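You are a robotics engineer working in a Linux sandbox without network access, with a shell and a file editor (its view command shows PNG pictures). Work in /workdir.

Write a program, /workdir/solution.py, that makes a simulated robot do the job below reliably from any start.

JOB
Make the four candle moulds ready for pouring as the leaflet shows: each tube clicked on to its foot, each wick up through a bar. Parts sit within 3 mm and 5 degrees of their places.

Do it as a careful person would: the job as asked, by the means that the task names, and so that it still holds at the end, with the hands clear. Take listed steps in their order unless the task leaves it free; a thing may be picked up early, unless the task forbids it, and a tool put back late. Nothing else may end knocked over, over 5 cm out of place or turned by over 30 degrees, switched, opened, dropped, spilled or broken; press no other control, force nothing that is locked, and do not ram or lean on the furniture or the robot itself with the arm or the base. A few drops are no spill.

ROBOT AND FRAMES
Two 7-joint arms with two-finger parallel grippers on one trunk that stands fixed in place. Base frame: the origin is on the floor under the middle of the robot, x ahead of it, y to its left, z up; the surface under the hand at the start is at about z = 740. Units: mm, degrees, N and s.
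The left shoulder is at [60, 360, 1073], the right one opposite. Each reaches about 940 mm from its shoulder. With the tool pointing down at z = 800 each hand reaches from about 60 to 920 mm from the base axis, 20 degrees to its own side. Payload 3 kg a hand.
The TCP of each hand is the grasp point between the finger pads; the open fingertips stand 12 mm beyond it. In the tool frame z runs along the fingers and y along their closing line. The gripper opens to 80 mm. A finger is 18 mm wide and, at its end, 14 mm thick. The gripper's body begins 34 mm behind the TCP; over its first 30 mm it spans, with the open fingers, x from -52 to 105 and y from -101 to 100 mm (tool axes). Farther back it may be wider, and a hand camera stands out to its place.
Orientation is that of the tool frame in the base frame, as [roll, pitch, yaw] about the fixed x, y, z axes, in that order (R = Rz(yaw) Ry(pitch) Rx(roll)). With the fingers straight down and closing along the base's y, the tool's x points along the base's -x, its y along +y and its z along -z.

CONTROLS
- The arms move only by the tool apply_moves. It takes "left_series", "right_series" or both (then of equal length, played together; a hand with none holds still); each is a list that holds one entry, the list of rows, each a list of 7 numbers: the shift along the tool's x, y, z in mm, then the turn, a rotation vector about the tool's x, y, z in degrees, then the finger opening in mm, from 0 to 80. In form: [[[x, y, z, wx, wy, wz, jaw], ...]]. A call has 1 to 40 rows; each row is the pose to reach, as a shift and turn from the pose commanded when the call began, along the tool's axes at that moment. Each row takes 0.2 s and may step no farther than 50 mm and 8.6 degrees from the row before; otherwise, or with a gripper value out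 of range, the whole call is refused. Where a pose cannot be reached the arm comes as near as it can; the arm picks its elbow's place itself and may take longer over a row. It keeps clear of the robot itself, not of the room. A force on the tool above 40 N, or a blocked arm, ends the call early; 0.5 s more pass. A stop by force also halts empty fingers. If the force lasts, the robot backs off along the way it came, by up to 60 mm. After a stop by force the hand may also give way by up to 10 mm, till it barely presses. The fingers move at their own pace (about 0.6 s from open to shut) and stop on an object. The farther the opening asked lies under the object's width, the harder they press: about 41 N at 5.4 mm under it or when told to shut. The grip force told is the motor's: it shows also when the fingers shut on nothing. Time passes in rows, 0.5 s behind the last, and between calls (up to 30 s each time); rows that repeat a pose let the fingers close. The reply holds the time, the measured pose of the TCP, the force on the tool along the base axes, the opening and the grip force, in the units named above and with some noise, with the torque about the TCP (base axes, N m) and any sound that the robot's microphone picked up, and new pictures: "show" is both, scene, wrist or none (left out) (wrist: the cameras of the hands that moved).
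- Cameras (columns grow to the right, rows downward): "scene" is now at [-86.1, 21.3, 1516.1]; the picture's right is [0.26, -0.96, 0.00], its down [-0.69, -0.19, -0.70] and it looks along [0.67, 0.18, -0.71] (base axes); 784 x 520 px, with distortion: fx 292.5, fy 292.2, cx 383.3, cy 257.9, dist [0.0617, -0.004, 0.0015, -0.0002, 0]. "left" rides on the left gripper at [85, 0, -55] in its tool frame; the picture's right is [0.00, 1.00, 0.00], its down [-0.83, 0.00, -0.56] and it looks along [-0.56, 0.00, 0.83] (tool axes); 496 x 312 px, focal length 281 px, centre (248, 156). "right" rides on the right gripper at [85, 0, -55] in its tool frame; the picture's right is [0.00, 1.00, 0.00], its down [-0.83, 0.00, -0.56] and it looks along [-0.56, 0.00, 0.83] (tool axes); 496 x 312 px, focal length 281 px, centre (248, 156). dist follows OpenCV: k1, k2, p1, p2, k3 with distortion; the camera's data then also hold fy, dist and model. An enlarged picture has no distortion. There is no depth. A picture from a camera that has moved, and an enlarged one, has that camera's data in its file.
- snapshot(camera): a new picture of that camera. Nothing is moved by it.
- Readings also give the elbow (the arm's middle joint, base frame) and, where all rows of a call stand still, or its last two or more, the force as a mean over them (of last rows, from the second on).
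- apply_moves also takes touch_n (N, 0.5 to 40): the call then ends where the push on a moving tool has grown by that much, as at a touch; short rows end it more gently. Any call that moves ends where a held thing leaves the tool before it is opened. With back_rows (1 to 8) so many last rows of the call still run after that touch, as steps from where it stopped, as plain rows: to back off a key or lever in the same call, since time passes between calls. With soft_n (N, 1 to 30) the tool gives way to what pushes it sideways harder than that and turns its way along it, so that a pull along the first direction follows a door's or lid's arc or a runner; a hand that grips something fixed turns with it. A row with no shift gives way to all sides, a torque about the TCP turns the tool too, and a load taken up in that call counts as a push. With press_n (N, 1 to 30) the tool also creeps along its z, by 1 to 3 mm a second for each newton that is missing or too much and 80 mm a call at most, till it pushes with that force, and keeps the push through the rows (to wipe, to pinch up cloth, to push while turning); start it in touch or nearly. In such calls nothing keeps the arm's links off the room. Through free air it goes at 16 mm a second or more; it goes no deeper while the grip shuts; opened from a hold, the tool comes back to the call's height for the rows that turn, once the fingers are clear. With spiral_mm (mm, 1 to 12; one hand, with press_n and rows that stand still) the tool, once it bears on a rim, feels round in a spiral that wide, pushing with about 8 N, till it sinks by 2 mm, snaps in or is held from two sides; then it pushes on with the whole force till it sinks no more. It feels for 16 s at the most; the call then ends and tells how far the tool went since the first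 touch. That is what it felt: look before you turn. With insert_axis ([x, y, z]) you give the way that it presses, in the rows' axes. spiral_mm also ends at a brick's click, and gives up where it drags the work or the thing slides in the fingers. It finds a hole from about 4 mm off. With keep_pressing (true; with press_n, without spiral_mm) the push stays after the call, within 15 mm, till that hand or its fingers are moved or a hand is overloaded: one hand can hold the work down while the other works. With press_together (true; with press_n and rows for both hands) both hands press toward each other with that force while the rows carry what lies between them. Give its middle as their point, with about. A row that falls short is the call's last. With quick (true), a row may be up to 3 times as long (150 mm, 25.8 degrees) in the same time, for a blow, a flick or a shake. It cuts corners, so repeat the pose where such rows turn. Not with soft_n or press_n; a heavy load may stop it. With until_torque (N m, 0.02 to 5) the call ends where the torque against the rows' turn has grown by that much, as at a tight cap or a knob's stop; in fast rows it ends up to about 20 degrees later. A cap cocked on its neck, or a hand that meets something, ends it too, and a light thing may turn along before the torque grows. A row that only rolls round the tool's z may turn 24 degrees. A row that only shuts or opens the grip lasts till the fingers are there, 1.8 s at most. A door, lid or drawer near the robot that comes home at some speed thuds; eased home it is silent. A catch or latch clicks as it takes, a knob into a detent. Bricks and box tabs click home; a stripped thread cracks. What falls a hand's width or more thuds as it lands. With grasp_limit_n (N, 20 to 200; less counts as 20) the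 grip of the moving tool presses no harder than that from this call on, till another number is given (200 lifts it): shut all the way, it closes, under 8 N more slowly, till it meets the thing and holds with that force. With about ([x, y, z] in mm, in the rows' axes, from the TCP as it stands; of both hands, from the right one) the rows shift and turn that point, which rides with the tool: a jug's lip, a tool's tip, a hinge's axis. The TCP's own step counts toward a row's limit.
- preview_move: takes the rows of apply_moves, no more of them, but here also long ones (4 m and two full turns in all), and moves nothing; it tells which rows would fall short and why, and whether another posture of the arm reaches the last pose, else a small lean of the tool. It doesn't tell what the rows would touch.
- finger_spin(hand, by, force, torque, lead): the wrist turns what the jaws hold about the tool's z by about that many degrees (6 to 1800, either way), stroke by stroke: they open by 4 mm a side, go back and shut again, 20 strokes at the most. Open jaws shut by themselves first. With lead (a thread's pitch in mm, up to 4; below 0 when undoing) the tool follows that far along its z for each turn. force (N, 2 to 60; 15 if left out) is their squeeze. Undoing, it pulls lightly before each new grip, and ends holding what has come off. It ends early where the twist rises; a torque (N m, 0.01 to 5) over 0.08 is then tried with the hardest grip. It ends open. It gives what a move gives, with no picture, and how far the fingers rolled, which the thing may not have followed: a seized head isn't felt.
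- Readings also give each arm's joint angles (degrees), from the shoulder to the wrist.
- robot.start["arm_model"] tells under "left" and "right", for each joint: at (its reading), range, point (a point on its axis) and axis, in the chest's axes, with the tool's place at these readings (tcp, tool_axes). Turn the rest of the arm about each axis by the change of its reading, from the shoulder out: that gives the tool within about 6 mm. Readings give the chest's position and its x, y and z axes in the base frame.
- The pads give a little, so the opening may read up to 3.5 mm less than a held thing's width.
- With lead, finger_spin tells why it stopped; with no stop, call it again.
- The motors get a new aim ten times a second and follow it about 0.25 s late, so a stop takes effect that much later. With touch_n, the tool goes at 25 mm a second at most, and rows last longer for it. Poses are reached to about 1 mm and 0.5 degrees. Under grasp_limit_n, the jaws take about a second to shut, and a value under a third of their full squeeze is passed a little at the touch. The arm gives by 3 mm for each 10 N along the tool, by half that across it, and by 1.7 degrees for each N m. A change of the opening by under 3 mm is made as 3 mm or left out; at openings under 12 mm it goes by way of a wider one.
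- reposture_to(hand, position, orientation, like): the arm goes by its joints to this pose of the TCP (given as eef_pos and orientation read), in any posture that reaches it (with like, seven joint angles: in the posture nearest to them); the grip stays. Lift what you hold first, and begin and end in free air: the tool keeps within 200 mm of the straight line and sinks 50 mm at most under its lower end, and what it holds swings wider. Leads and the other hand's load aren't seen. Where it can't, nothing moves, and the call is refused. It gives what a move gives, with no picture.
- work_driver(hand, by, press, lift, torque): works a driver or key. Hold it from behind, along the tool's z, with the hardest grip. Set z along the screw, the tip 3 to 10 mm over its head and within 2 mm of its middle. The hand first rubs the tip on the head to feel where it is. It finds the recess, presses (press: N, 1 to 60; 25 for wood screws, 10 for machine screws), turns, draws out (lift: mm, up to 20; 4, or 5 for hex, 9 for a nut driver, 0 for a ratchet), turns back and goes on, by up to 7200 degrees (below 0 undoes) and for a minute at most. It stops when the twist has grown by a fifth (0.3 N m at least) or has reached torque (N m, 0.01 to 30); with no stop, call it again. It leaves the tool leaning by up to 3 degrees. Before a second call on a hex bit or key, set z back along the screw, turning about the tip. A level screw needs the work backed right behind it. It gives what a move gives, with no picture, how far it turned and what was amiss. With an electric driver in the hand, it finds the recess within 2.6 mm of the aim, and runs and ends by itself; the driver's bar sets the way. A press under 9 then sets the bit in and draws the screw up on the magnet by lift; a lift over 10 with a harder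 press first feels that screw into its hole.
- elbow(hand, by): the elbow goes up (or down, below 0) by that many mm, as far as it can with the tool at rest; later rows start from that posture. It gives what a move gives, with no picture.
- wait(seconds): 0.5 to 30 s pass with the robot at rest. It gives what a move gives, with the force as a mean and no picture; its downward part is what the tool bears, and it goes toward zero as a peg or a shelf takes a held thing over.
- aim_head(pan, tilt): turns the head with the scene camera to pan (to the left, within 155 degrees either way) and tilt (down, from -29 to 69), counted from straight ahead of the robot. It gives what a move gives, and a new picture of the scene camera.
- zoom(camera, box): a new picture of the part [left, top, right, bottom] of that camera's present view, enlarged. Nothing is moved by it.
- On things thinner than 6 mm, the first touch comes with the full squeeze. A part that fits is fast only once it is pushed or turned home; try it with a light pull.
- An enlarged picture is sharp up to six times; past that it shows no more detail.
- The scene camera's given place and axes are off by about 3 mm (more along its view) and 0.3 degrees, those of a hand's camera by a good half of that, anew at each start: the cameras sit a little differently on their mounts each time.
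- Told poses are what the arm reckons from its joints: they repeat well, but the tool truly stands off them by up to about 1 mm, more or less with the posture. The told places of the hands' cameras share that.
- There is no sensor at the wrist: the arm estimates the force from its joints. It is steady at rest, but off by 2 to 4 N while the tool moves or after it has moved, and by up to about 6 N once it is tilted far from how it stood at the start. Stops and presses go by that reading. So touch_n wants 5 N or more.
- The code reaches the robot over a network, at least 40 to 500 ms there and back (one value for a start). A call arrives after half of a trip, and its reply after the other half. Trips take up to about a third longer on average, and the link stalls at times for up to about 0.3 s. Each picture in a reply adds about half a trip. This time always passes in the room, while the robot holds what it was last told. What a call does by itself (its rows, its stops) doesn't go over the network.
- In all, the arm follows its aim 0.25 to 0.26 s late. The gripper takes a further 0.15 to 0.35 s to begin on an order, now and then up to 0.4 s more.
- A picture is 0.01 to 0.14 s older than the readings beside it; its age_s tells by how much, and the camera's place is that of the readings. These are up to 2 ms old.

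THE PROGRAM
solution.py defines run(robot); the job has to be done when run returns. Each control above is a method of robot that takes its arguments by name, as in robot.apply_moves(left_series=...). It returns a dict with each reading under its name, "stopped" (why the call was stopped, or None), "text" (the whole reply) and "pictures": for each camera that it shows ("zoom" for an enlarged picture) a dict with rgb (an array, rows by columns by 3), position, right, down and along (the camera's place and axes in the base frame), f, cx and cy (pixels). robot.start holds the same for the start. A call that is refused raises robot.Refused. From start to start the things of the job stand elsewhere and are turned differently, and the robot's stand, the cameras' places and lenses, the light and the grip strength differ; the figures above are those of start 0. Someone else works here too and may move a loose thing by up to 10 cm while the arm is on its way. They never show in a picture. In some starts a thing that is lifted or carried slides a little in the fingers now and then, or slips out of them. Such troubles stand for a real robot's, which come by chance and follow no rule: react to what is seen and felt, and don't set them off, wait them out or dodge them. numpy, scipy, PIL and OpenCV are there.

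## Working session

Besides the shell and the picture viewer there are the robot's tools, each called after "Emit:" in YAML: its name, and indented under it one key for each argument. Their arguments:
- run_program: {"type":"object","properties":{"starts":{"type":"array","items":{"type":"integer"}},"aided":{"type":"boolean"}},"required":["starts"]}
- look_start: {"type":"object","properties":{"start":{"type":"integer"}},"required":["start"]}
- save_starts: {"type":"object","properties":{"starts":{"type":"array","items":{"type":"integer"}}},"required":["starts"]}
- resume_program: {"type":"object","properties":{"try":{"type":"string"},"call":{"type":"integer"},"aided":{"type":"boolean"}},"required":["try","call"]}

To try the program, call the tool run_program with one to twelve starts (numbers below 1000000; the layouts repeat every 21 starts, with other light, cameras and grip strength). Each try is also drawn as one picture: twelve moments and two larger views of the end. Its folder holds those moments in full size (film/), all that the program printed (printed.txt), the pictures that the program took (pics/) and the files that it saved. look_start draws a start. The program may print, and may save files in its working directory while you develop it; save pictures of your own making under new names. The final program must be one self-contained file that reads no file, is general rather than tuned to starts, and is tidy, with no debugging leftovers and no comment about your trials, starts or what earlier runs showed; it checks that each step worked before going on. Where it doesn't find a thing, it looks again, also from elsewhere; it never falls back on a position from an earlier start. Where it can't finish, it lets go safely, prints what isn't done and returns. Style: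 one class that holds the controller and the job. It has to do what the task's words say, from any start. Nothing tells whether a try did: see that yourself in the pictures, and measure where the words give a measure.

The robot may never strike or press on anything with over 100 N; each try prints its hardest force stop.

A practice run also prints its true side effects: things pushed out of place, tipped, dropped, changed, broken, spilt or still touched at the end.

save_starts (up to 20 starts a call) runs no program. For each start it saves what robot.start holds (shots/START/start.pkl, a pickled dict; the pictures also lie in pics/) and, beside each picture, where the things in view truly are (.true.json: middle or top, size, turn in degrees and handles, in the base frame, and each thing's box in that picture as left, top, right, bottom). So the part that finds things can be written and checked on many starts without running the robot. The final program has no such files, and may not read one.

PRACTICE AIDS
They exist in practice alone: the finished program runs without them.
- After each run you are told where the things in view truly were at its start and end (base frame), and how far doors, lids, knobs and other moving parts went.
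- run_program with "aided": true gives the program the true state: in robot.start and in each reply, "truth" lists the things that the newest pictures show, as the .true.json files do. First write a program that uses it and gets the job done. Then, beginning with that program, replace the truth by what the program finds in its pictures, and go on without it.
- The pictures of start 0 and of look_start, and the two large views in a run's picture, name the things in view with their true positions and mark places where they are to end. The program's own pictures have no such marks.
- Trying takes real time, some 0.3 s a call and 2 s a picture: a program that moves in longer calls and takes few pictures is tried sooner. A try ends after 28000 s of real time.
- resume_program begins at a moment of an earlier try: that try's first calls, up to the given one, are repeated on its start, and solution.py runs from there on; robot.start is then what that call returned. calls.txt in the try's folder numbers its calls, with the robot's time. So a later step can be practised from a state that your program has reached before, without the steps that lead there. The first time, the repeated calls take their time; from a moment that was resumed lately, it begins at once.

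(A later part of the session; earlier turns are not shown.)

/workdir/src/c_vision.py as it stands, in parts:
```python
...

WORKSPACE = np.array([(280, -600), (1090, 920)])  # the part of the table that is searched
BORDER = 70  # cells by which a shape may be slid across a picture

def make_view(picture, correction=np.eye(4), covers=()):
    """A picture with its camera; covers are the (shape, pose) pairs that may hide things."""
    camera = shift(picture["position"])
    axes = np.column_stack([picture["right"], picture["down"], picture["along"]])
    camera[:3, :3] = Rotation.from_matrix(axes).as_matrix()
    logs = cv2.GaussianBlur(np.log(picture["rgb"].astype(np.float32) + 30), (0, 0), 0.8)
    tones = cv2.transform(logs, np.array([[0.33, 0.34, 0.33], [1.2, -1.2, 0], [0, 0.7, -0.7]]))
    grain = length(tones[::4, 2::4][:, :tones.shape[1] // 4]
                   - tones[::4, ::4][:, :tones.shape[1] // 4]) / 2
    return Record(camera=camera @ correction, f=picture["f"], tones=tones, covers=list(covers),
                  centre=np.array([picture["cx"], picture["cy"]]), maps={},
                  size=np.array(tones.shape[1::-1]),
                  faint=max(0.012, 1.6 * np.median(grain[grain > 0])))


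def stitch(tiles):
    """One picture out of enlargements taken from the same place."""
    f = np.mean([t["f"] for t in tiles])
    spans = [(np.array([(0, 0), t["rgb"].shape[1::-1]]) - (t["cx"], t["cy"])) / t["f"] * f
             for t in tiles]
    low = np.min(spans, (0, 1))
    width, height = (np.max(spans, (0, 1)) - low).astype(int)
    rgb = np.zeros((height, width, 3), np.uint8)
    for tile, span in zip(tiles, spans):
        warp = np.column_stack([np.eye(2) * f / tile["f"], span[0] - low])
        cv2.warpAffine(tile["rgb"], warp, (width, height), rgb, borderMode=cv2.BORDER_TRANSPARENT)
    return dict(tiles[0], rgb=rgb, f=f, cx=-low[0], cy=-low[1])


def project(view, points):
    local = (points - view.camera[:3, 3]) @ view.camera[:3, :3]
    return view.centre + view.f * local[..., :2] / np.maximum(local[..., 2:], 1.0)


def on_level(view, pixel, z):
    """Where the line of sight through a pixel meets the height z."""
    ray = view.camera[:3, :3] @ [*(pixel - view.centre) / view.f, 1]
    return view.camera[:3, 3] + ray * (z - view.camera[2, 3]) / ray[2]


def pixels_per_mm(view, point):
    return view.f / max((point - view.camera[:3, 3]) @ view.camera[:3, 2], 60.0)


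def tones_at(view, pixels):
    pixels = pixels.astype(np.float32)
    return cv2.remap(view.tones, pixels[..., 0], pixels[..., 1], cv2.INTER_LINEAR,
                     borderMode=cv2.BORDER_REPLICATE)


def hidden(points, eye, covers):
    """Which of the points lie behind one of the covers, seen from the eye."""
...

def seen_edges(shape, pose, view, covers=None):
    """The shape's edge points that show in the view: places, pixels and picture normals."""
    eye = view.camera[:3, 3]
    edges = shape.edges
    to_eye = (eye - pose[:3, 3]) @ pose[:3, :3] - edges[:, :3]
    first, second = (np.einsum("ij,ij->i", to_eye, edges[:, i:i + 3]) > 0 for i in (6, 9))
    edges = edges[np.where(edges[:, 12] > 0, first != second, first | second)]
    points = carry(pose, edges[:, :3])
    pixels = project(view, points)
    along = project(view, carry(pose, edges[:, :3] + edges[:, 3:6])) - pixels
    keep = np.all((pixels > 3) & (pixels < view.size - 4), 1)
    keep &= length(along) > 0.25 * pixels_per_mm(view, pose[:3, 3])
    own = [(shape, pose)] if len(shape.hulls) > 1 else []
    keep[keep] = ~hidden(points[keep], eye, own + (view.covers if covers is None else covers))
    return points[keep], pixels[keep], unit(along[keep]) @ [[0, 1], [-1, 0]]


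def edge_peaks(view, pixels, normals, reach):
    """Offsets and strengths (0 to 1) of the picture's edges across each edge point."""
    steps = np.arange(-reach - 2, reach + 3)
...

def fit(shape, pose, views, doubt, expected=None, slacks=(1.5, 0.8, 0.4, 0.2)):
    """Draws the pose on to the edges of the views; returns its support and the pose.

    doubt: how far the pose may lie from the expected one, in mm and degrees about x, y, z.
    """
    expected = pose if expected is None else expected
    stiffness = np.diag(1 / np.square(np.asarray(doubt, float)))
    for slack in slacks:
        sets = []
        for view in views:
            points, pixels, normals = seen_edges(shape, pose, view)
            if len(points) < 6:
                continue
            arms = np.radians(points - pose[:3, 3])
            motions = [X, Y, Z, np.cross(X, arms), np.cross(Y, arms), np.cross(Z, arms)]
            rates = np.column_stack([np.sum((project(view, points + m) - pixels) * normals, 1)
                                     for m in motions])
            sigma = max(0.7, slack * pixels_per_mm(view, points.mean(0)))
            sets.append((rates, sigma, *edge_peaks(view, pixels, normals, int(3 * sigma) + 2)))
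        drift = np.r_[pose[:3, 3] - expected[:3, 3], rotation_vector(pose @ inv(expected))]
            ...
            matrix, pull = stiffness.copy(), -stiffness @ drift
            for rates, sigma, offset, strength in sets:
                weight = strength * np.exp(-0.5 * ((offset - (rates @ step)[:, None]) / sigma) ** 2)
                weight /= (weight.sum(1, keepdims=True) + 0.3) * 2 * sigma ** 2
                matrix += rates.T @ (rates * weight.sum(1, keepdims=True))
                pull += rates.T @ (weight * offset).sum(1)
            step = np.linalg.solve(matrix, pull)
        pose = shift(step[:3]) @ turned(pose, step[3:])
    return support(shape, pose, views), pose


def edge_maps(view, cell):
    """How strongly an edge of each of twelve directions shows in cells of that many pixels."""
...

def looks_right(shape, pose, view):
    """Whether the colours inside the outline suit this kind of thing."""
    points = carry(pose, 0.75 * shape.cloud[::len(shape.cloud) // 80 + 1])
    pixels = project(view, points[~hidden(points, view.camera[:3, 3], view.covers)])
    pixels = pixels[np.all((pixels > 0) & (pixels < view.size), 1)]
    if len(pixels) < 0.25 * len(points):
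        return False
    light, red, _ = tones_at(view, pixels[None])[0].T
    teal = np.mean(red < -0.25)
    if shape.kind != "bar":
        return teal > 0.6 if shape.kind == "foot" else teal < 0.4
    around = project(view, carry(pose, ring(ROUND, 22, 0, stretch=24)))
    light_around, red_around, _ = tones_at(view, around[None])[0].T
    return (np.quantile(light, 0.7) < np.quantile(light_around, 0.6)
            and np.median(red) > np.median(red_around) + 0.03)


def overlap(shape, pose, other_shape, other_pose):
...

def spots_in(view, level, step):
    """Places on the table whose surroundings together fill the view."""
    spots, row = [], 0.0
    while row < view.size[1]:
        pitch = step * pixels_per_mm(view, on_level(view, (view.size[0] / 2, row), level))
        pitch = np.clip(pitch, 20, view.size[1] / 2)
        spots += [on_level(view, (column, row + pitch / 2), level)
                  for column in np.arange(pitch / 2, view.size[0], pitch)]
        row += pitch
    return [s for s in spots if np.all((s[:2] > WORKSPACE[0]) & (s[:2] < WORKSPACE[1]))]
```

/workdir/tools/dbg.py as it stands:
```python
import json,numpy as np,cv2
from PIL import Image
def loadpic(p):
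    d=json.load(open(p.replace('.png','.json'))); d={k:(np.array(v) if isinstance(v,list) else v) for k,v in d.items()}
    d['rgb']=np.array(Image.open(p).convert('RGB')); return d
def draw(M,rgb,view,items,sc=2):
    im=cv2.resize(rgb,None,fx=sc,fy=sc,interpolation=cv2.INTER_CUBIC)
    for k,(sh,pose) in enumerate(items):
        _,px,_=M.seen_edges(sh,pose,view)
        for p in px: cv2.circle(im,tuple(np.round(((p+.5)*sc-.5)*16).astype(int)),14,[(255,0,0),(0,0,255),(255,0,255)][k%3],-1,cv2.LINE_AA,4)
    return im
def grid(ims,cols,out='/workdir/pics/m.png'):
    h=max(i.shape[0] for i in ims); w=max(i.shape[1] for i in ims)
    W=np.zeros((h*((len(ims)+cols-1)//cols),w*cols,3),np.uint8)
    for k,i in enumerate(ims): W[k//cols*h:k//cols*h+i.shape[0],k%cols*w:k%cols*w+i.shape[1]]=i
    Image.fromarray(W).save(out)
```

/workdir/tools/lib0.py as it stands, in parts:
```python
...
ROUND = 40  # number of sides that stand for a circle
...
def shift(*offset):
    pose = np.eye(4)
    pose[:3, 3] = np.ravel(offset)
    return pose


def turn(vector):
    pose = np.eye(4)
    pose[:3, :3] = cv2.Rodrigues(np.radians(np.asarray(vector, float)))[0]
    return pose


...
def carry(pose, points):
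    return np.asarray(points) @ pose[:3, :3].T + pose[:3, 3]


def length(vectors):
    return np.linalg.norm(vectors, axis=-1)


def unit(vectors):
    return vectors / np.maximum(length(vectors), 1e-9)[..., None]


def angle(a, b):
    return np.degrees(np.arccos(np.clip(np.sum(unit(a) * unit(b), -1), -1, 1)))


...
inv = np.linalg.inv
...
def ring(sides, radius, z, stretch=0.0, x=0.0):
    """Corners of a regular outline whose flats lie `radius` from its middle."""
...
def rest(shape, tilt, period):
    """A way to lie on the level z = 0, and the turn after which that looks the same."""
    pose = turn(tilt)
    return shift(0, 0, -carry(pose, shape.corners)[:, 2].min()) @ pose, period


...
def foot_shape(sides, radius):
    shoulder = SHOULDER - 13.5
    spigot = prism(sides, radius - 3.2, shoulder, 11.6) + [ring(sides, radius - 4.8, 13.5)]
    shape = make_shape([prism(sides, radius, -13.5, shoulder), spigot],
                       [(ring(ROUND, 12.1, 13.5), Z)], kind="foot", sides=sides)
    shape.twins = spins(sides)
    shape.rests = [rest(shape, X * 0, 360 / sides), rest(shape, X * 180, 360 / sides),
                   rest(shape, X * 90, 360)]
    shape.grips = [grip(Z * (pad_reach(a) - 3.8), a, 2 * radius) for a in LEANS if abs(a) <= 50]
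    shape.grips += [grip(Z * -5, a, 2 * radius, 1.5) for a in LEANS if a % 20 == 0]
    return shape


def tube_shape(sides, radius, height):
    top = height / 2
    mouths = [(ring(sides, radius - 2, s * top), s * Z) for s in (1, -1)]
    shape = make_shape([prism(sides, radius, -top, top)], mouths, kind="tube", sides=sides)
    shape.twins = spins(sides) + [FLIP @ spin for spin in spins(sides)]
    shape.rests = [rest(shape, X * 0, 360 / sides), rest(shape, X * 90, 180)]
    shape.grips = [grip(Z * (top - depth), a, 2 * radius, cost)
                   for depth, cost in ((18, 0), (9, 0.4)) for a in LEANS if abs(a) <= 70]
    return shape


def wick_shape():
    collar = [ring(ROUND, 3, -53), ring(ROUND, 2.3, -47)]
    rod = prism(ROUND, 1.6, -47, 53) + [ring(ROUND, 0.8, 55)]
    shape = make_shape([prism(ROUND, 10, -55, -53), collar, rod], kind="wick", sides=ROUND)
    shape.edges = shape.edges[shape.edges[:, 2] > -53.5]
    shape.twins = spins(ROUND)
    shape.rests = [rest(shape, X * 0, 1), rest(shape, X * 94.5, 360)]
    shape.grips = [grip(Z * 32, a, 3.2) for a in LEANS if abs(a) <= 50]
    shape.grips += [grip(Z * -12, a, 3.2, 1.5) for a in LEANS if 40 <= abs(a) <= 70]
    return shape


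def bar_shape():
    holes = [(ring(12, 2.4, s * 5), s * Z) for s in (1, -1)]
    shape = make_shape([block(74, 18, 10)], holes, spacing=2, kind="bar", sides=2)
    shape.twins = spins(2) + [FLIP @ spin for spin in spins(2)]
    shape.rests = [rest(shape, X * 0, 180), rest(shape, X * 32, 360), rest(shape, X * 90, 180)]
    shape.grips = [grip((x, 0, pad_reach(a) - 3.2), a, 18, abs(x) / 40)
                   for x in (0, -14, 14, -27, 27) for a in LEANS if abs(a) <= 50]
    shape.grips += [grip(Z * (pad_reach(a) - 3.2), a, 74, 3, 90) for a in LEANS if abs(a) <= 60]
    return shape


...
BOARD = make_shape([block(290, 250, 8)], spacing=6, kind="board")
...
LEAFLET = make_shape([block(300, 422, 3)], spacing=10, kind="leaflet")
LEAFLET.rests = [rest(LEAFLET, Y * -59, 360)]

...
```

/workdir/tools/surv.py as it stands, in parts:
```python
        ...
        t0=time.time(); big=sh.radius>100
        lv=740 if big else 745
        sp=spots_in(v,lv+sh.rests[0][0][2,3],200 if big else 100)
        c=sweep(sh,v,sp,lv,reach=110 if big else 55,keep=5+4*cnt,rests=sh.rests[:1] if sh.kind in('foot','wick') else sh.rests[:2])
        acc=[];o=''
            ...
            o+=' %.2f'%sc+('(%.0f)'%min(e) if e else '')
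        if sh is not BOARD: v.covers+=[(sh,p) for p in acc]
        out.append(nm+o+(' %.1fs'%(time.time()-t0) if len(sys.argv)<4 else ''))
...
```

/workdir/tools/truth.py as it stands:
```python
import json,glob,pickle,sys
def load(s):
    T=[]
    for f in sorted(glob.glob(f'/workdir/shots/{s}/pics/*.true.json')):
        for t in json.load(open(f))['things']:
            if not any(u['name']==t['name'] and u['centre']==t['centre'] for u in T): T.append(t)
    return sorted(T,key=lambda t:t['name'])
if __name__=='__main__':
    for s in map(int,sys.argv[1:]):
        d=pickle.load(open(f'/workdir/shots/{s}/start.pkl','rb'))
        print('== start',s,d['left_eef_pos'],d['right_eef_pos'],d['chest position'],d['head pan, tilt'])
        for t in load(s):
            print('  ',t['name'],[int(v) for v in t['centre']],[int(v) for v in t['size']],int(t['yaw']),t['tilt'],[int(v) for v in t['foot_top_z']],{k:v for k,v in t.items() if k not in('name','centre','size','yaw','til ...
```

View /workdir/pics/m.png

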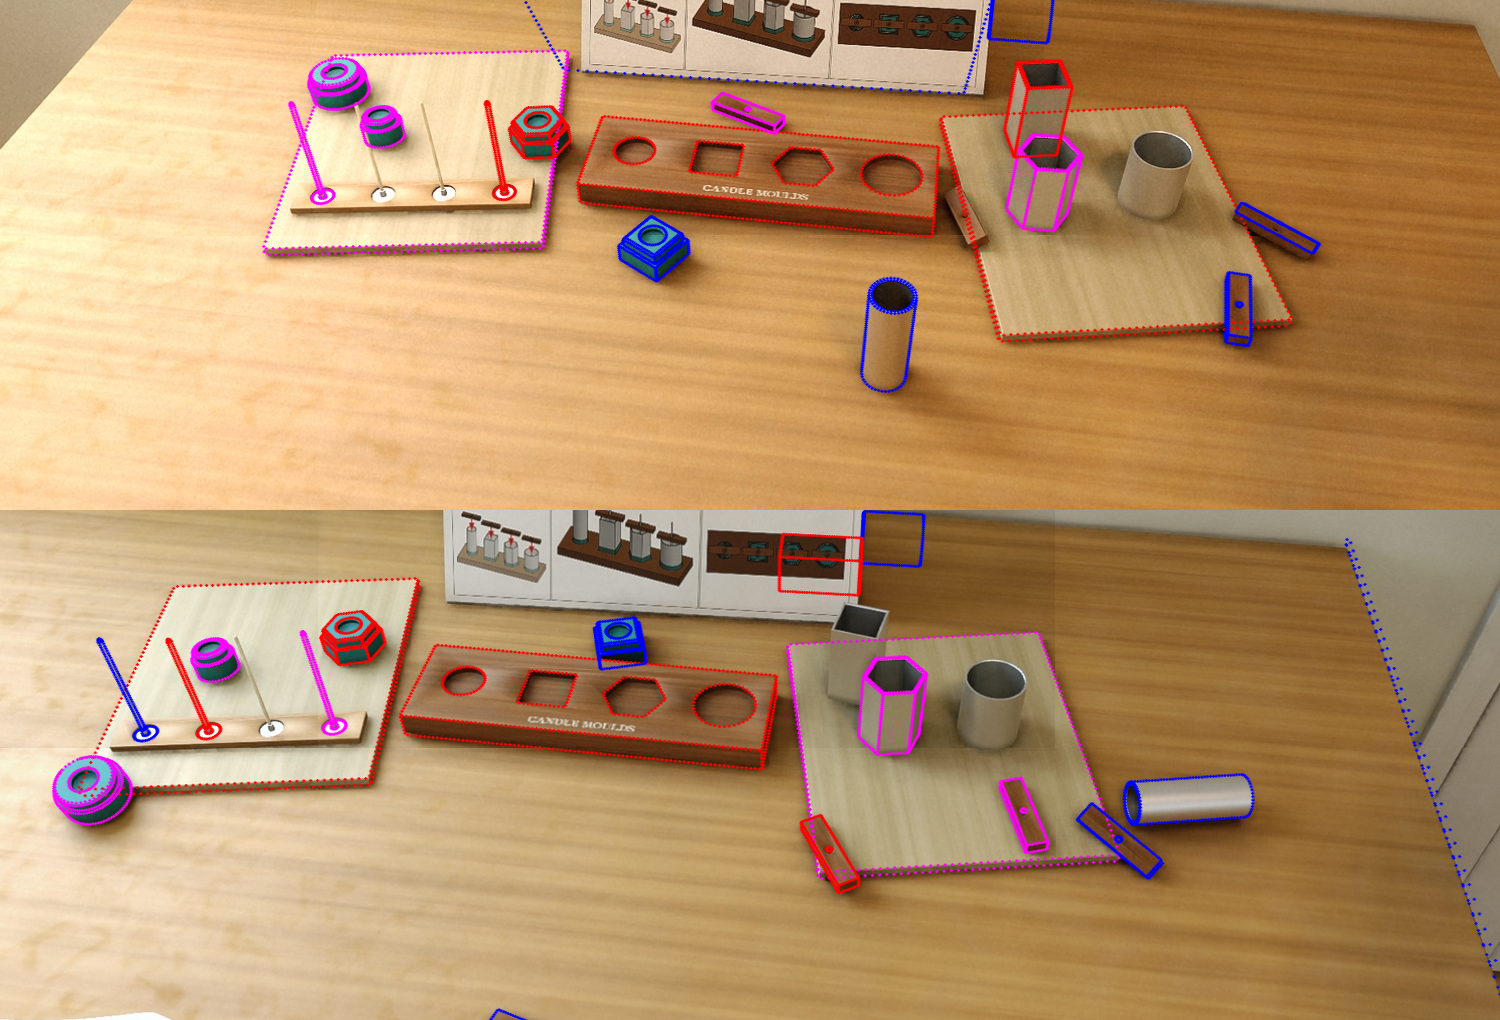

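```bash
cd /workdir; python3 - <<'E'
import re
s=open('/workdir/src/c_vision.py').read()
def rep(name,new):
    global s
    m=re.search(r'^def '+name+r'\(.*?(?=^def |\Z)',s,re.S|re.M); s=s[:m.start()]+new.strip('\n')+'\n\n\n'+s[m.end():]
rep('stitch','''
def stitch(tiles):
    """One picture out of enlargements taken from the same place."""
    f = np.mean([t["f"] for t in tiles])
    spans = [(np.array([(0, 0), t["rgb"].shape[1::-1]]) - (t["cx"], t["cy"])) / t["f"] * f
             for t in tiles]
    low = np.min(spans, (0, 1))
    size = tuple((np.max(spans, (0, 1)) - low).astype(int))
    rgb, total = np.zeros((*size[::-1], 3), np.uint8), np.zeros(size[::-1], np.float32)
    for tile, span in zip(tiles, spans):
        warp = np.column_stack([np.eye(2) * f / tile["f"], span[0] - low])
        inward = [np.minimum(np.arange(n) - a, b - np.arange(n))
                  for n, a, b in zip(size, *(span - low))]
        across, down = (np.exp(np.clip(d, -30, 20) / 4 + 5).astype(np.float32) for d in inward)
        weight = np.outer(down, across)
        laid = cv2.warpAffine(tile["rgb"], warp, size, borderMode=cv2.BORDER_REPLICATE)
        rgb = cv2.blendLinear(rgb, laid, total, weight)
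        total += weight
    return dict(tiles[0], rgb=rgb, f=f, cx=-low[0], cy=-low[1])
''')
rep('seen_edges','''
def seen_edges(shape, pose, view, covers=None):
    """The shape's edge points that show: places, pixels, picture normals and their share."""
    eye = view.camera[:3, 3]
    edges = shape.edges
    to_eye = (eye - pose[:3, 3]) @ pose[:3, :3] - edges[:, :3]
    first, second = (np.einsum("ij,ij->i", to_eye, edges[:, i:i + 3]) > 0 for i in (6, 9))
    edges = edges[np.where(edges[:, 12] > 0, first != second, first | second)]
    points = carry(pose, edges[:, :3])
    pixels = project(view, points)
    along = project(view, carry(pose, edges[:, :3] + edges[:, 3:6])) - pixels
    keep = length(along) > 0.25 * pixels_per_mm(view, pose[:3, 3])
    if len(shape.hulls) > 1:
        keep &= ~hidden(points, eye, [(shape, pose)])
    facing = max(keep.sum(), 1)
    keep &= np.all((pixels > 3) & (pixels < view.size - 4), 1)
    keep[keep] = ~hidden(points[keep], eye, view.covers if covers is None else covers)
    return points[keep], pixels[keep], unit(along[keep]) @ [[0, 1], [-1, 0]], keep.sum() / facing
''')
rep('support','''
def balance(normals):
    """Weights that sum to one and keep edges of one direction from outvoting the rest."""
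    alike = np.sum((normals @ normals[::len(normals) // 60 + 1].T) ** 16, 1) + 1
    return alike ** -0.7 / np.sum(alike ** -0.7)


def support(shape, pose, views, enough=0.6):
    """How well the views bear the shape's edges out (0 to 1), if enough of them show."""
    scores, shares = [0.0], [1e-6]
    for view in views:
        points, pixels, normals, share = seen_edges(shape, pose, view)
        if len(points) > 10:
            slack = max(0.9, 0.25 * pixels_per_mm(view, points.mean(0)))
            offset, strength = edge_peaks(view, pixels, normals, int(2 * slack) + 1)
            borne = (strength * np.exp(-0.5 * (offset / slack) ** 2)).max(1)
            scores.append(borne @ balance(normals))
            shares.append(share)
    return np.average(scores, weights=shares) * min(1, sum(shares) / enough) ** 0.5
''')
s=s.replace("points, pixels, normals = seen_edges(shape, pose, view)\n            if len(points) < 6","points, pixels, normals, _ = seen_edges(shape, pose, view)\n            if len(points) < 6")
s=s.replace("slacks=(1.5, 0.8, 0.4, 0.2)):","slacks=(1.5, 0.8, 0.4, 0.2), enough=0.6):").replace("return support(shape, pose, views), pose","return support(shape, pose, views, enough), pose")
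rep('slide','''
def best_first(pairs):
    return sorted(pairs, key=lambda pair: -pair[0])


def slide(shape, poses, view, reach, grain=1.5, peaks=1, covers=None):
    """Slides each pose across the view by up to `reach` mm; (score, pose) pairs, best first."""
    scale = pixels_per_mm(view, np.mean([pose[:3, 3] for pose in poses], 0))
    cell = min((2, 3, 4, 6, 9, 14), key=lambda size: abs(size - grain * scale))
    span = min(int(reach * scale / cell) + 1, BORDER)
    maps = edge_maps(view, cell)[:, BORDER - span:, BORDER - span:]
    windows = np.lib.stride_tricks.sliding_window_view(maps, (2 * span + 1,) * 2, (1, 2))
    found = []
    for pose in poses:
        _, pixels, normals, share = seen_edges(shape, pose, view, covers)
        if len(pixels) < 12:
            continue
        pixels, normals = (a[::len(a) // 130 + 1] for a in (pixels, normals))
        column, row = np.round(pixels / cell).astype(int).T
        layer = np.round(np.arctan2(normals[:, 1], normals[:, 0]) * 12 / np.pi).astype(int) % 12
        weights = balance(normals) * min(1, share / 0.6) ** 0.5
        scores = np.tensordot(weights.astype(np.float32), windows[layer, row, column], 1)
        for _ in range(peaks):
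            down, right = np.unravel_index(scores.argmax(), scores.shape)
            step = view.camera[:3, :2] @ (right - span, down - span) * cell
            found.append((scores.max(), shift(step / pixels_per_mm(view, pose[:3, 3])) @ pose))
            cv2.circle(scores, (int(right), int(down)), 8, -1.0, -1)
    return best_first(found)
''')
rep('looks_right','''
def looks_right(shape, pose, view):
    """Whether the colours inside the outline suit this kind of thing."""
    points = carry(pose, 0.75 * shape.cloud[::len(shape.cloud) // 80 + 1])
    pixels = project(view, points[~hidden(points, view.camera[:3, 3], view.covers)])
    pixels = pixels[np.all((pixels > 0) & (pixels < view.size), 1)]
    if len(pixels) < 0.2 * len(points):
        return False
    light, red, _ = tones_at(view, pixels[None])[0].T
    teal = np.mean(red < -0.25)
    if shape.kind != "bar":
        return teal > 0.6 if shape.kind == "foot" else teal < 0.5 or shape.kind == "wick"
    around = project(view, carry(pose, ring(ROUND, 22, 0, stretch=24)))
    light_around, red_around, _ = tones_at(view, around[None])[0].T
    return (np.quantile(light, 0.7) < np.quantile(light_around, 0.7)
            and np.median(red) > np.quantile(red_around, 0.35) + 0.04)
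''')
rep('sweep','''
def sweep(shape, view, spots, floor, keep):
    """Seeks a shape that rests near any of the spots; (support, pose) pairs, best first.

    floor tells the height of the surface at a place.
    """
    large = shape.radius > 100
    reach, grain = (110, 5) if large else (55, 2)
    found = []
    for (resting, period), spot in product(shape.rests, spots):
        arm = length(carry(resting, shape.corners)[:, :2]).max()
        count = int(np.ceil(np.radians(period) * arm / grain / 2.2))
        middle = on_level(view, project(view, spot), floor(spot) + resting[2, 3])
        poses = [shift(*middle[:2], floor(spot)) @ turn(Z * period * (k / count - 0.5)) @ resting
                 for k in range(count)]
        for score, pose in slide(shape, poses, view, reach, grain, 3, [])[:3]:
            for _ in range(2):
                height = floor(pose[:3, 3]) + resting[2, 3]
                pose[:3, 3] = on_level(view, project(view, pose[:3, 3]), height)
            found.append((score, pose))
    chosen = []
    for _, pose in best_first(found):
        if len(chosen) < keep and in_workspace(pose[:3, 3]) and not any(
                length(pose[:3, 3] - other[:3, 3]) < 6 and angle(pose[:3, 2], other[:3, 2]) < 20
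                and (angle(pose[:3, 0], other[:3, 0]) < 20 or not large) for other in chosen
        ) and looks_right(shape, pose, view):
            chosen.append(pose)
    doubt, slacks = ((20, 20, 1, 0.3, 0.3, 5), (8, 4, 2, 1, 0.5)) if large else (
        (8, 8, 1.5, 5, 5, 6), (2.5, 1.5, 0.8, 0.5))
    return best_first(fit(shape, pose, [view], doubt, slacks=slacks) for pose in chosen)
''')
rep('spots_in','''
def in_workspace(point):
    return np.all((point[:2] > WORKSPACE[0]) & (point[:2] < WORKSPACE[1]))


def spots_in(view, level, step):
    """Places at that height whose surroundings together fill the view."""
    spots, row = [], 0.0
    while row < view.size[1]:
        pitch = step * pixels_per_mm(view, on_level(view, (view.size[0] / 2, row), level))
        pitch = np.clip(pitch, 20, view.size[1] / 2)
        spots += [on_level(view, (column, row + pitch / 2), level)
                  for column in np.arange(pitch / 2, view.size[0], pitch)]
        row += pitch
    return [spot for spot in spots if in_workspace(spot)]
''')
open('/workdir/src/c_vision.py','w').write(s.rstrip('\n')+'\n\n')
s=open('/workdir/src/b_parts.py').read()
s=s.replace("rest(LEAFLET, Y * -59, 360)","rest(LEAFLET, Y * -59, 80)").replace("rest(shape, X * 0, 1)","rest(shape, X * 0, 9)")
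open('/workdir/src/b_parts.py','w').write(s)
s=open('/workdir/tools/surv.py').read()
s=s.replace('''        lv=740 if big else 745
''','''        lv=740
        floor=lambda p:740+8*any((abs(carry(inv(q),p)[:2])<(145,125)).all() for b,q in items if b is BOARD and not big)
''').replace("c=sweep(sh,v,sp,lv,reach=110 if big else 55,keep=5+4*cnt,rests=sh.rests[:1] if sh.kind in('foot','wick') else sh.rests[:2])","c=sweep(sh,v,sp,floor,6+4*cnt)")
open('/workdir/tools/surv.py','w').write(s)
E
cat > tools/edit.py <<'E'
import re
class F:
    def __init__(s,n): s.p='/workdir/src/'+n+'.py'; s.t=open(s.p).read()
    def __enter__(s): return s
    def __exit__(s,*a):
        if a[0] is None: open(s.p,'w').write(s.t)
    def sub(s,a,b):
        assert s.t.count(a)==1,(s.t.count(a),a); s.t=s.t.replace(a,b)
    def fn(s,name,new):
        m=re.search(r'^def '+name+r'\(.*?(?=^\S|\Z)'.replace(r'.*?',r'.*?:\n.*?'),s.t,re.S|re.M)
        s.t=s.t[:m.start()]+(new.strip('\n')+'\n\n\n' if new else '')+s.t[m.end():]
    def meth(s,name,new):
        m=re.search(r'^    def '+name+r'\(.*?(?=^    def |^    # --|^    @|^\S|\Z)',s.t,re.S|re.M)
        s.t=s.t[:m.start()]+(new.strip('\n')+'\n\n' if new else '')+s.t[m.end():]
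E
cat src/a_head.py src/b_parts.py src/c_vision.py > tools/lib0.py
export OMP_NUM_THREADS=1 OPENBLAS_NUM_THREADS=1; (python3 tools/surv.py 0 2 3 7 18 > /tmp/a.txt &) ; time python3 tools/surv.py 12 20 10 19 5 17; cat /tmp/a.txt
```

```text
12 base yaw-1 0.83(0) |0.27; leaf 0.78 |0.42; board 0.67 0.66 |0.39; wiT 0.77 |0.58; heT 0.68(1) |0.44; sqT 0.72(1) |0.53; slT 0.74(5) |0.71; wiF 0.65(8) |0.46; heF 0.53(2) |0.41; sqF 0.58(2) |0.35; slF 0.55(1); wick 0.81(70) 0.75(72) 0.74(6) 0.74(5) |0.73; bar 0.79(14) 0.67(237) 0.67(2) 0.59(2) |0.57
0 base yaw-0 0.80(0) |0.27; leaf 0.71 |0.40; board 0.75 0.59 |0.38; wiT 0.74 |0.68; heT 0.62(1) |0.53; sqT 0.66(521) |0.62; slT 0.68(14) |0.68; wiF 0.67(13) |0.45; heF 0.57(4) |0.35; sqF 0.60(12) |0.25; slF 0.51(8); wick 0.75(69) 0.72(73) 0.72(5) 0.71(253) |0.71; bar 0.70(1) 0.64(1) 0.63(1) 0.57(8) |0.55Traceback (most recent call last):
  File "/workdir/tools/surv.py", line 31, in <module>
    ims.append(draw(M,m['rgb'],v,items,1)[w-230:w+280,u-750:u+750])
               ~~~~^^^^^^^^^^^^^^^^^^^^^^
  File "/workdir/tools/dbg.py", line 9, in draw
    _,px,_=M.seen_edges(sh,pose,view)
    ^^^^^^
ValueError: too many values to unpack (expected 3)
Traceback (most recent call last):
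  File "/workdir/tools/surv.py", line 31, in <module>
    ims.append(draw(M,m['rgb'],v,items,1)[w-230:w+280,u-750:u+750])
               ~~~~^^^^^^^^^^^^^^^^^^^^^^
  File "/workdir/tools/dbg.py", line 9, in draw
    _,px,_=M.seen_edges(sh,pose,view)
    ^^^^^^
ValueError: too many values to unpack (expected 3)

real	0m45.856s
user	0m43.924s
sys	0m0.323s
```

```bash
cd /workdir; sed -i 's/_,px,_=M.seen_edges(sh,pose,view)/px=M.seen_edges(sh,pose,view)[1]/' tools/dbg.py; export OMP_NUM_THREADS=1 OPENBLAS_NUM_THREADS=1; python3 -m cProfile -s tottime tools/surv.py 12 0 | head -24 | cut -c1-400
```

```text
12 base yaw-1 0.83(0) |0.27 3.0s; leaf 0.78 |0.42 0.9s; board 0.67 0.66 |0.39 1.1s; wiT 0.77 |0.58 3.3s; heT 0.68(1) |0.44 3.0s; sqT 0.72(1) |0.53 3.1s; slT 0.74(5) |0.71 2.7s; wiF 0.65(8) |0.46 5.0s; heF 0.53(2) |0.41 5.4s; sqF 0.58(2) |0.35 5.5s; slF 0.55(1) 3.6s; wick 0.81(70) 0.75(72) 0.74(6) 0.74(5) |0.73 6.2s; bar 0.79(14) 0.67(237) 0.67(2) 0.59(2) |0.57 6.0s
0 base yaw-0 0.80(0) |0.27 2.2s; leaf 0.71 |0.40 0.7s; board 0.75 0.59 |0.38 1.0s; wiT 0.74 |0.68 2.6s; heT 0.62(1) |0.53 2.4s; sqT 0.66(521) |0.62 2.2s; slT 0.68(14) |0.68 2.1s; wiF 0.67(13) |0.45 3.7s; heF 0.57(4) |0.35 4.0s; sqF 0.60(12) |0.25 4.1s; slF 0.51(8) 2.7s; wick 0.75(69) 0.72(73) 0.72(5) 0.71(253) |0.71 5.4s; bar 0.70(1) 0.64(1) 0.63(1) 0.57(8) |0.55 5.2s
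         37440877 function calls (37413382 primitive calls) in 88.883 seconds

   Ordered by: internal time

   ncalls  tottime  percall  cumtime  percall filename:lineno(function)
   114227   23.603    0.000   24.757    0.000 lib0.py:335(balance)
     4940   11.481    0.002   76.291    0.015 lib0.py:411(slide)
  1952382    7.060    0.000    7.060    0.000 {method 'reduce' of 'numpy.ufunc' objects}
   115598    6.788    0.000   28.807    0.000 lib0.py:301(seen_edges)
   172365    6.122    0.000   11.756    0.000 lib0.py:282(hidden)
   113913    3.190    0.000    3.938    0.000 numeric.py:1002(tensordot)
   275521    3.153    0.000    3.153    0.000 lib0.py:261(project)
   507609    1.802    0.000    1.858    0.000 lib0.py:41(carry)
   231226    1.599    0.000    1.599    0.000 {built-in method numpy._core._multiarray_umath.c_einsum}
   439573    1.446    0.000    3.651    0.000 _linalg.py:2623(norm)
   271042    1.139    0.000    2.507    0.000 _linalg.py:557(inv)
   464154    1.016    0.000    1.102    0.000 lib0.py:272(pixels_per_mm)
   298642    0.997    0.000    3.573    0.000 lib0.py:49(unit)
       26    0.932    0.036   86.958    3.345 lib0.py:466(sweep)
   577771    0.864    0.000    1.178    0.000 _twodim_base_impl.py:176(eye)
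   346794    0.766    0.000    2.216    0.000 lib0.py:306(<genexpr>)
   417954    0.747    0.000    4.449    0.000 surv.py:14(<genexpr>)
```

View /workdir/pics/m.png

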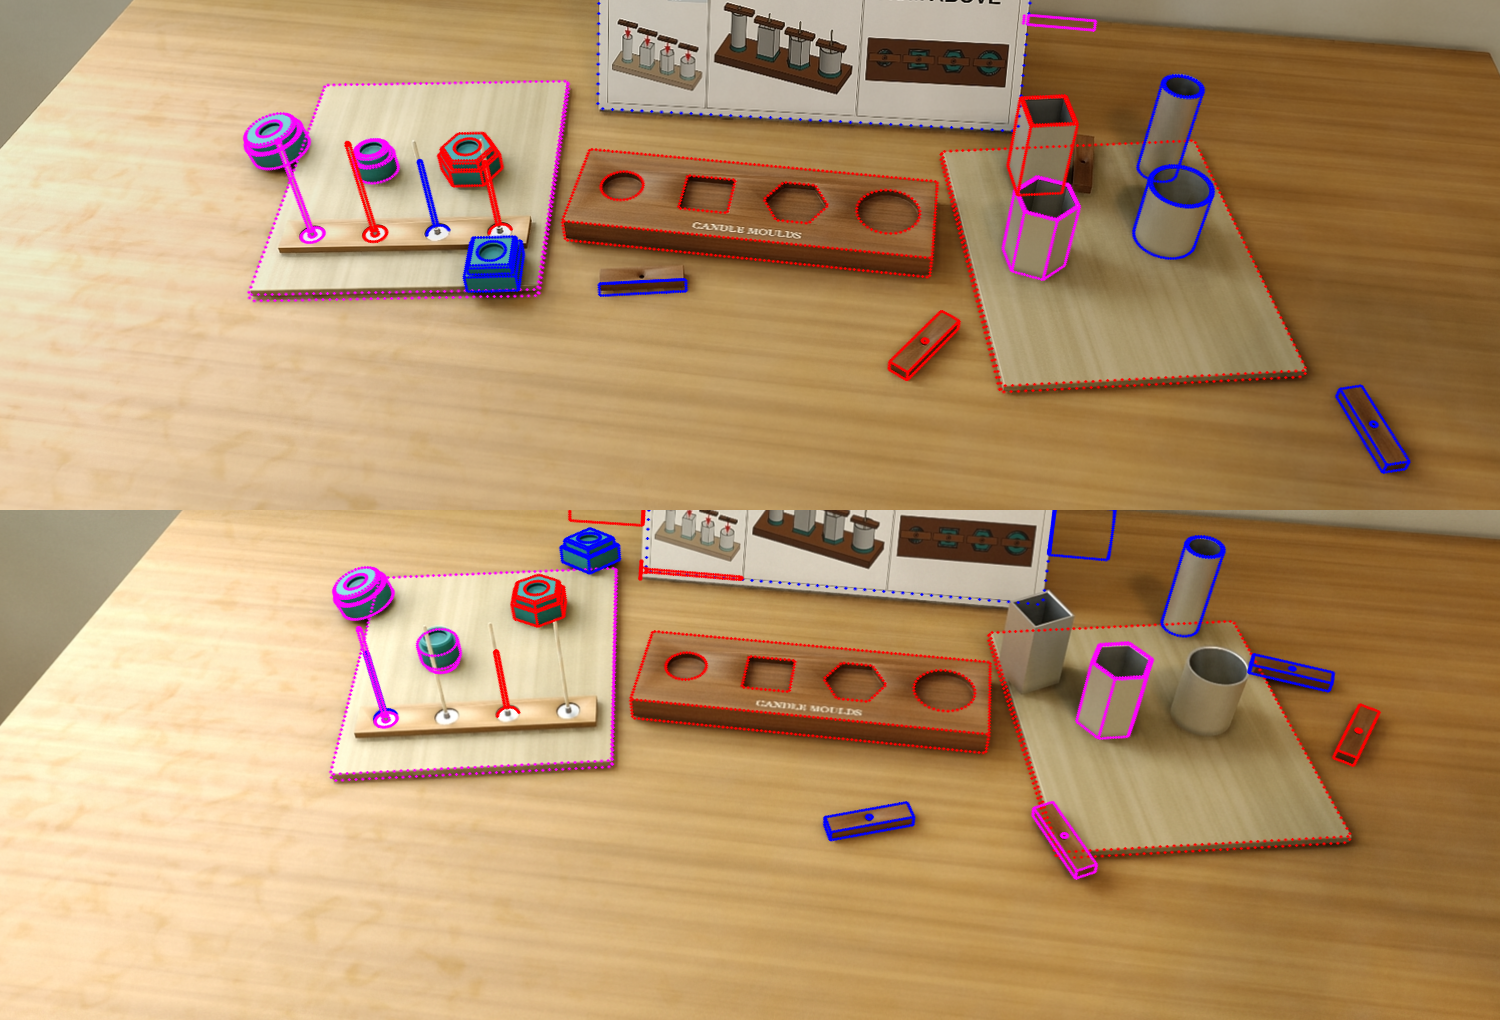

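```bash
cd /workdir; python3 - <<'E'
import sys; sys.path.insert(0,'tools')
from edit import F
with F('c_vision') as f:
    f.sub('''                  size=np.array(tones.shape[1::-1]),
''','''                  size=np.array(tones.shape[1::-1]), taken=np.zeros(tones.shape[:2], np.uint8),
''')
    f.fn('balance','''
def directions(normals):
    """Sorts picture normals into twelve directions."""
    return np.round(np.arctan2(normals[:, 1], normals[:, 0]) * 12 / np.pi).astype(int) % 12


def balance(normals):
    """Weights that sum to one and keep edges of one direction from outvoting the rest."""
    index = directions(normals)
    count = np.bincount(index, minlength=12) / len(index)
    weights = (count[index] + 0.6 * (count[index - 1] + count[index - 11]) + 0.03) ** -0.6
    return weights / weights.sum()


def account_for(shape, pose, view):
    """Notes that the thing hides what is behind it, and that its edges are no other's."""
    for pixel in seen_edges(shape, pose, view)[1]:
        radius = int(np.clip(shape.radius / 35, 2, 8) * pixels_per_mm(view, pose[:3, 3]) + 0.5)
        cv2.circle(view.taken, tuple(pixel.round().astype(int).tolist()), radius, 1, -1)
    if shape is not BOARD:
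        view.covers.append((shape, pose))
''')
    f.sub('''            scores.append(borne @ balance(normals))
''','''            taken = view.taken[pixels[:, 1].astype(int), pixels[:, 0].astype(int)] > 0
            scores.append(np.where(taken, np.minimum(borne, 0.4), borne) @ balance(normals))
''')
    f.sub('''        layer = np.round(np.arctan2(normals[:, 1], normals[:, 0]) * 12 / np.pi).astype(int) % 12
        weights = balance(normals) * min(1, share / 0.6) ** 0.5
        scores = np.tensordot(weights.astype(np.float32), windows[layer, row, column], 1)
''','''        weights = np.float32(balance(normals) * min(1, share / 0.6) ** 0.5)
        scores = np.tensordot(weights, windows[directions(normals), row, column], 1)
''')
    f.fn('sweep','''
def stands_out(shape, spot, view, reach):
    """Whether anything shows near the spot that could be such a thing."""
    pixel, half = project(view, spot), (reach + 10) * pixels_per_mm(view, spot)
    (left, top), (right, bottom) = np.clip([pixel - half, pixel + half], 0, None).astype(int)
    patch = view.tones[top:bottom:2, left:right:2]
    if shape.kind == "foot":
        return np.sum(patch[..., 1] < -0.25) > 60
    sharp = np.abs(patch[1:, 1:, 0] - patch[:-1, :-1, 0]) > 0.12
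    return np.sum(sharp & (view.taken[top:bottom:2, left:right:2][1:, 1:] == 0)) > 15


def sweep(shape, rests, view, spots, floor, keep):
    """Seeks a shape that rests near any of the spots; (support, pose) pairs, best first.

    floor tells the height of the surface at a place.
    """
    large = shape.radius > 100
    reach, grain = (110, 5) if large else (55, 2)
    spots = [spot for spot in spots if large or stands_out(shape, spot, view, reach)]
    found = []
    for (resting, period), spot in product(rests, spots):
        arm = length(carry(resting, shape.corners)[:, :2]).max()
        count = int(np.ceil(np.radians(period) * arm / grain / 2.2))
        level = floor(spot)
        place = shift(*on_level(view, project(view, spot), level + resting[2, 3])[:2], level)
        poses = [place @ turn(Z * period * (k / count - 0.5)) @ resting for k in range(count)]
        for score, pose in slide(shape, poses, view, reach, grain, 3, [])[:3]:
            for _ in range(2):
                height = floor(pose[:3, 3]) + resting[2, 3]
                pose[:3, 3] = on_level(view, project(view, pose[:3, 3]), height)
            found.append((score, pose))
    chosen = []
    for _, pose in best_first(found):
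        if len(chosen) < keep and in_workspace(pose[:3, 3], shape.radius) and not any(
                length(pose[:3, 3] - other[:3, 3]) < 6 and angle(pose[:3, 2], other[:3, 2]) < 20
                and (angle(pose[:3, 0], other[:3, 0]) < 20 or not large) for other in chosen
        ) and looks_right(shape, pose, view):
            chosen.append(pose)
    doubt, slacks = ((20, 20, 1, 0.3, 0.3, 5), (8, 4, 2, 1, 0.5)) if large else (
        (8, 8, 1.5, 5, 5, 6), (2.5, 1.5, 0.8, 0.5))
    return best_first(fit(shape, pose, [view], doubt, slacks=slacks) for pose in chosen)
''')
    f.fn('in_workspace','''
def in_workspace(point, margin):
    return point[0] > TABLE_FRONT and min(
        length(point[:2] - shoulder[:2]) for shoulder in SHOULDERS.values()) < 920 + margin
''')
    f.sub("if in_workspace(spot)]","if in_workspace(spot, step)]")
    f.sub("WORKSPACE = np.array([(280, -600), (1090, 920)])  # the part of the table that is searched\n",'SHOULDERS = {"left": np.array([60.0, 360, 1073]), "right": np.array([60.0, -360, 1073])}\nTABLE_FRONT = 280\n')
with F('b_parts') as f:
    f.sub('''    shape.rests = [rest(shape, X * 0, 360 / sides), rest(shape, X * 180, 360 / sides),
                   rest(shape, X * 90, 360)]
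''','''    shape.rests = [rest(shape, X * 0, 360 / sides)]
    shape.odd_rests = [rest(shape, X * 180, 360 / sides), rest(shape, X * 90, 360),
                       rest(shape, X * 25, 360)]
''')
    f.sub('''    shape.rests = [rest(shape, X * 0, 360 / sides), rest(shape, X * 90, 180)]
''','''    shape.rests = [rest(shape, X * 0, 360 / sides)]
    shape.odd_rests = [rest(shape, X * 90, 180)]
''')
    f.sub('''    shape.rests = [rest(shape, X * 0, 9), rest(shape, X * 94.5, 360)]
''','''    shape.rests = [(shift(0, 0, 57), 9)]
    shape.odd_rests = [rest(shape, X * 94.5, 360)]
''')
    f.sub('''    shape.rests = [rest(shape, X * 0, 180), rest(shape, X * 32, 360), rest(shape, X * 90, 180)]
''','''    shape.rests = [rest(shape, X * 0, 180)]
    shape.odd_rests = [rest(shape, X * 32, 360), rest(shape, X * 90, 180)]
''')
s=open('/workdir/tools/surv.py').read()
s=s.replace("c=sweep(sh,v,sp,floor,6+4*cnt)","c=sweep(sh,sh.rests,v,sp,floor,6+4*cnt)\n        if not big: c=best_first(c+[(a-.15,b) for a,b in sweep(sh,sh.odd_rests,v,sp,floor,6)])")
s=s.replace("if sh is not BOARD: v.covers+=[(sh,p) for p in acc]","for p in acc: account_for(sh,p,v)")
open('/workdir/tools/surv.py','w').write(s)
E
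cat src/a_head.py src/b_parts.py src/c_vision.py > tools/lib0.py
export OMP_NUM_THREADS=1 OPENBLAS_NUM_THREADS=1; (python3 tools/surv.py 0 2 3 7 18 > /tmp/a.txt &) ; time python3 tools/surv.py 12 20 10 19 5 17; cat /tmp/a.txt
```

```text
12 base yaw-1 0.83(0) |0.28; leaf 0.77 |0.59; board 0.66 0.65 |0.39; wiT 0.74 |0.49; heT 0.68(1) |0.37; sqT 0.65(1) |0.48; slT 0.73(5) |0.46; wiF 0.61(8) |0.43; heF 0.54(2) |0.40; sqF 0.55(2) |0.35; slF 0.55(1); wick 0.74(2) 0.73(2) 0.69(3) 0.61(72) |0.60; bar 0.66(2) 0.65(14) 0.58(2) 0.51(865) |0.48
20 base yaw0 0.82(0) |0.29; leaf 0.87 |0.42; board 0.69 0.55 |0.45; wiT 0.76 |0.49; heT 0.63(2) |0.48; sqT 0.68(2) |0.52; slT 0.59(4) |0.41; wiF 0.61(5) |0.39; heF 0.59(4) |0.39; sqF 0.61(5) |0.28; slF 0.53(4); wick 0.76(3) 0.73(3) 0.67(4) 0.58(2) |0.42; bar 0.77(2) 0.60(3) 0.59(2) 0.49(3) |0.45
10 base yaw-0 0.80(0) |0.29; leaf 0.78 |0.58; board 0.66 0.58 |0.37; wiT 0.67 |0.41; heT 0.64(1) |0.33; sqT 0.52(1) |0.47; slT 0.60(5) |0.33; wiF 0.43(11) |0.39; heF 0.55(4) |0.38; sqF 0.55(15) |0.34; slF 0.50(3) |0.16; wick 0.69(4) 0.69(4) 0.68(4) 0.66(2) |0.37; bar 0.70(1) 0.70(2) 0.56(2) 0.49(1077) |0.37
19 base yaw0 0.79(0) |0.31; leaf 0.85 |0.72; board 0.66 0.51 |0.44; wiT 0.57 |0.50; heT 0.66(2) |0.46; sqT 0.64(2) |0.54; slT 0.76(2) |0.52; wiF 0.57(4) |0.43; heF 0.57(2) |0.41; sqF 0.61(3) |0.26; slF 0.49(3) |0.14; wick 0.69(2) 0.66(2) 0.61(2) 0.60(2) |0.48; bar 0.69(1) 0.64(1) 0.55(12) 0.46(11) |0.45
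5 base yaw-0 0.85(0) |0.33; leaf 0.84 |0.36; board 0.62 0.61 |0.25; wiT 0.70 |0.51; heT 0.71(2) |0.35; sqT 0.72(1) |0.49; slT 0.73(2) |0.37; wiF 0.56(5) |0.41; heF 0.53(2) |0.28; sqF 0.67(4) |0.36; slF 0.50(1); wick 0.77(2) 0.73(2) 0.69(3) 0.66(3) |0.60; bar 0.63(2) 0.60(7) 0.56(9) 0.54(4) |0.49
17 base yaw0 0.78(0) |0.36; leaf 0.78 |0.65; board 0.71 0.60 |0.38; wiT 0.65 |0.53; heT 0.70(2) |0.38; sqT 0.51(2) |0.48; slT 0.64(2) |0.33; wiF 0.60(8) |0.44; heF 0.62(3) |0.42; sqF 0.60(1) |0.36; slF 0.55(2); wick 0.77(1) 0.75(2) 0.73(2) 0.72(2) |0.43; bar 0.72(3) 0.68(3) 0.58(13) 0.47(2) |0.45
0 base yaw-0 0.79(0) |0.31; leaf 0.71 |0.39; board 0.75 0.38 |0.35; wiT 0.63 |0.38; heT 0.63(10) |0.37; sqT 0.57(11) |0.52; slT 0.69(14) |0.34; wiF 0.58(13) |0.44; heF 0.56(4) |0.33; sqF 0.56(12) |0.24; slF 0.45(2) |0.11; wick 0.74(2) 0.70(2) 0.65(3) 0.62(2) |0.58; bar 0.70(1) 0.63(11) 0.63(1) 0.57(8) |0.45
2 base yaw0 0.86(0) |0.33; leaf 0.74 |0.60; board 0.73 0.62 |0.41; wiT 0.70 |0.54; heT 0.70(2) |0.34; sqT 0.71(2) |0.58; slT 0.75(4) |0.39; wiF 0.69(2) |0.42; heF 0.63(2) |0.39; sqF 0.53(2) |0.32; slF 0.56(1); wick 0.73(1) 0.72(1) 0.69(1) 0.68(2) |0.39; bar 0.71(1) 0.71(4) 0.69(2) 0.48(757) |0.39
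3 base yaw0 0.78(0) |0.23; leaf 0.84 |0.61; board 0.65 0.55 |0.38; wiT 0.69 |0.49; heT 0.68(3) |0.44; sqT 0.61(3) |0.56; slT 0.62(1) |0.33; wiF 0.60(8) |0.41; heF 0.60(3) |0.38; sqF 0.67(8) |0.33; slF 0.61(3) |0.14; wick 0.75(3) 0.70(3) 0.70(2) 0.63(2) |0.39; bar 0.73(2) 0.61(1) 0.52(840) 0.47(697) |0.46
7 base yaw-0 0.81(0) |0.29; leaf 0.85 |0.35; board 0.69 0.69 |0.40; wiT 0.59 |0.52; heT 0.66(0) |0.37; sqT 0.56(4) |0.48; slT 0.57(1) |0.43; wiF 0.53(14) |0.36; heF 0.49(3) |0.37; sqF 0.51(15) |0.36; slF 0.53(1) |0.10; wick 0.74(2) 0.69(3) 0.68(3) 0.58(4) |0.57; bar 0.68(1) 0.67(1) 0.66(1) 0.57(2) |0.50
18 base yaw-0 0.81(0) |0.30; leaf 0.77 |0.75; board 0.71 0.61 |0.52; wiT 0.60 |0.51; heT 0.72(2) |0.48; sqT 0.65(3) |0.55; slT 0.72(2) |0.49; wiF 0.59(5) |0.45; heF 0.54(4) |0.33; sqF 0.53(17) |0.32; slF 0.55(4); wick 0.76(4) 0.71(3) 0.68(6) 0.61(6) |0.41; bar 0.65(1) 0.56(1) 0.48(6) 0.47(12) |0.46
real	1m58.518s
user	1m55.645s
sys	0m0.547s
```

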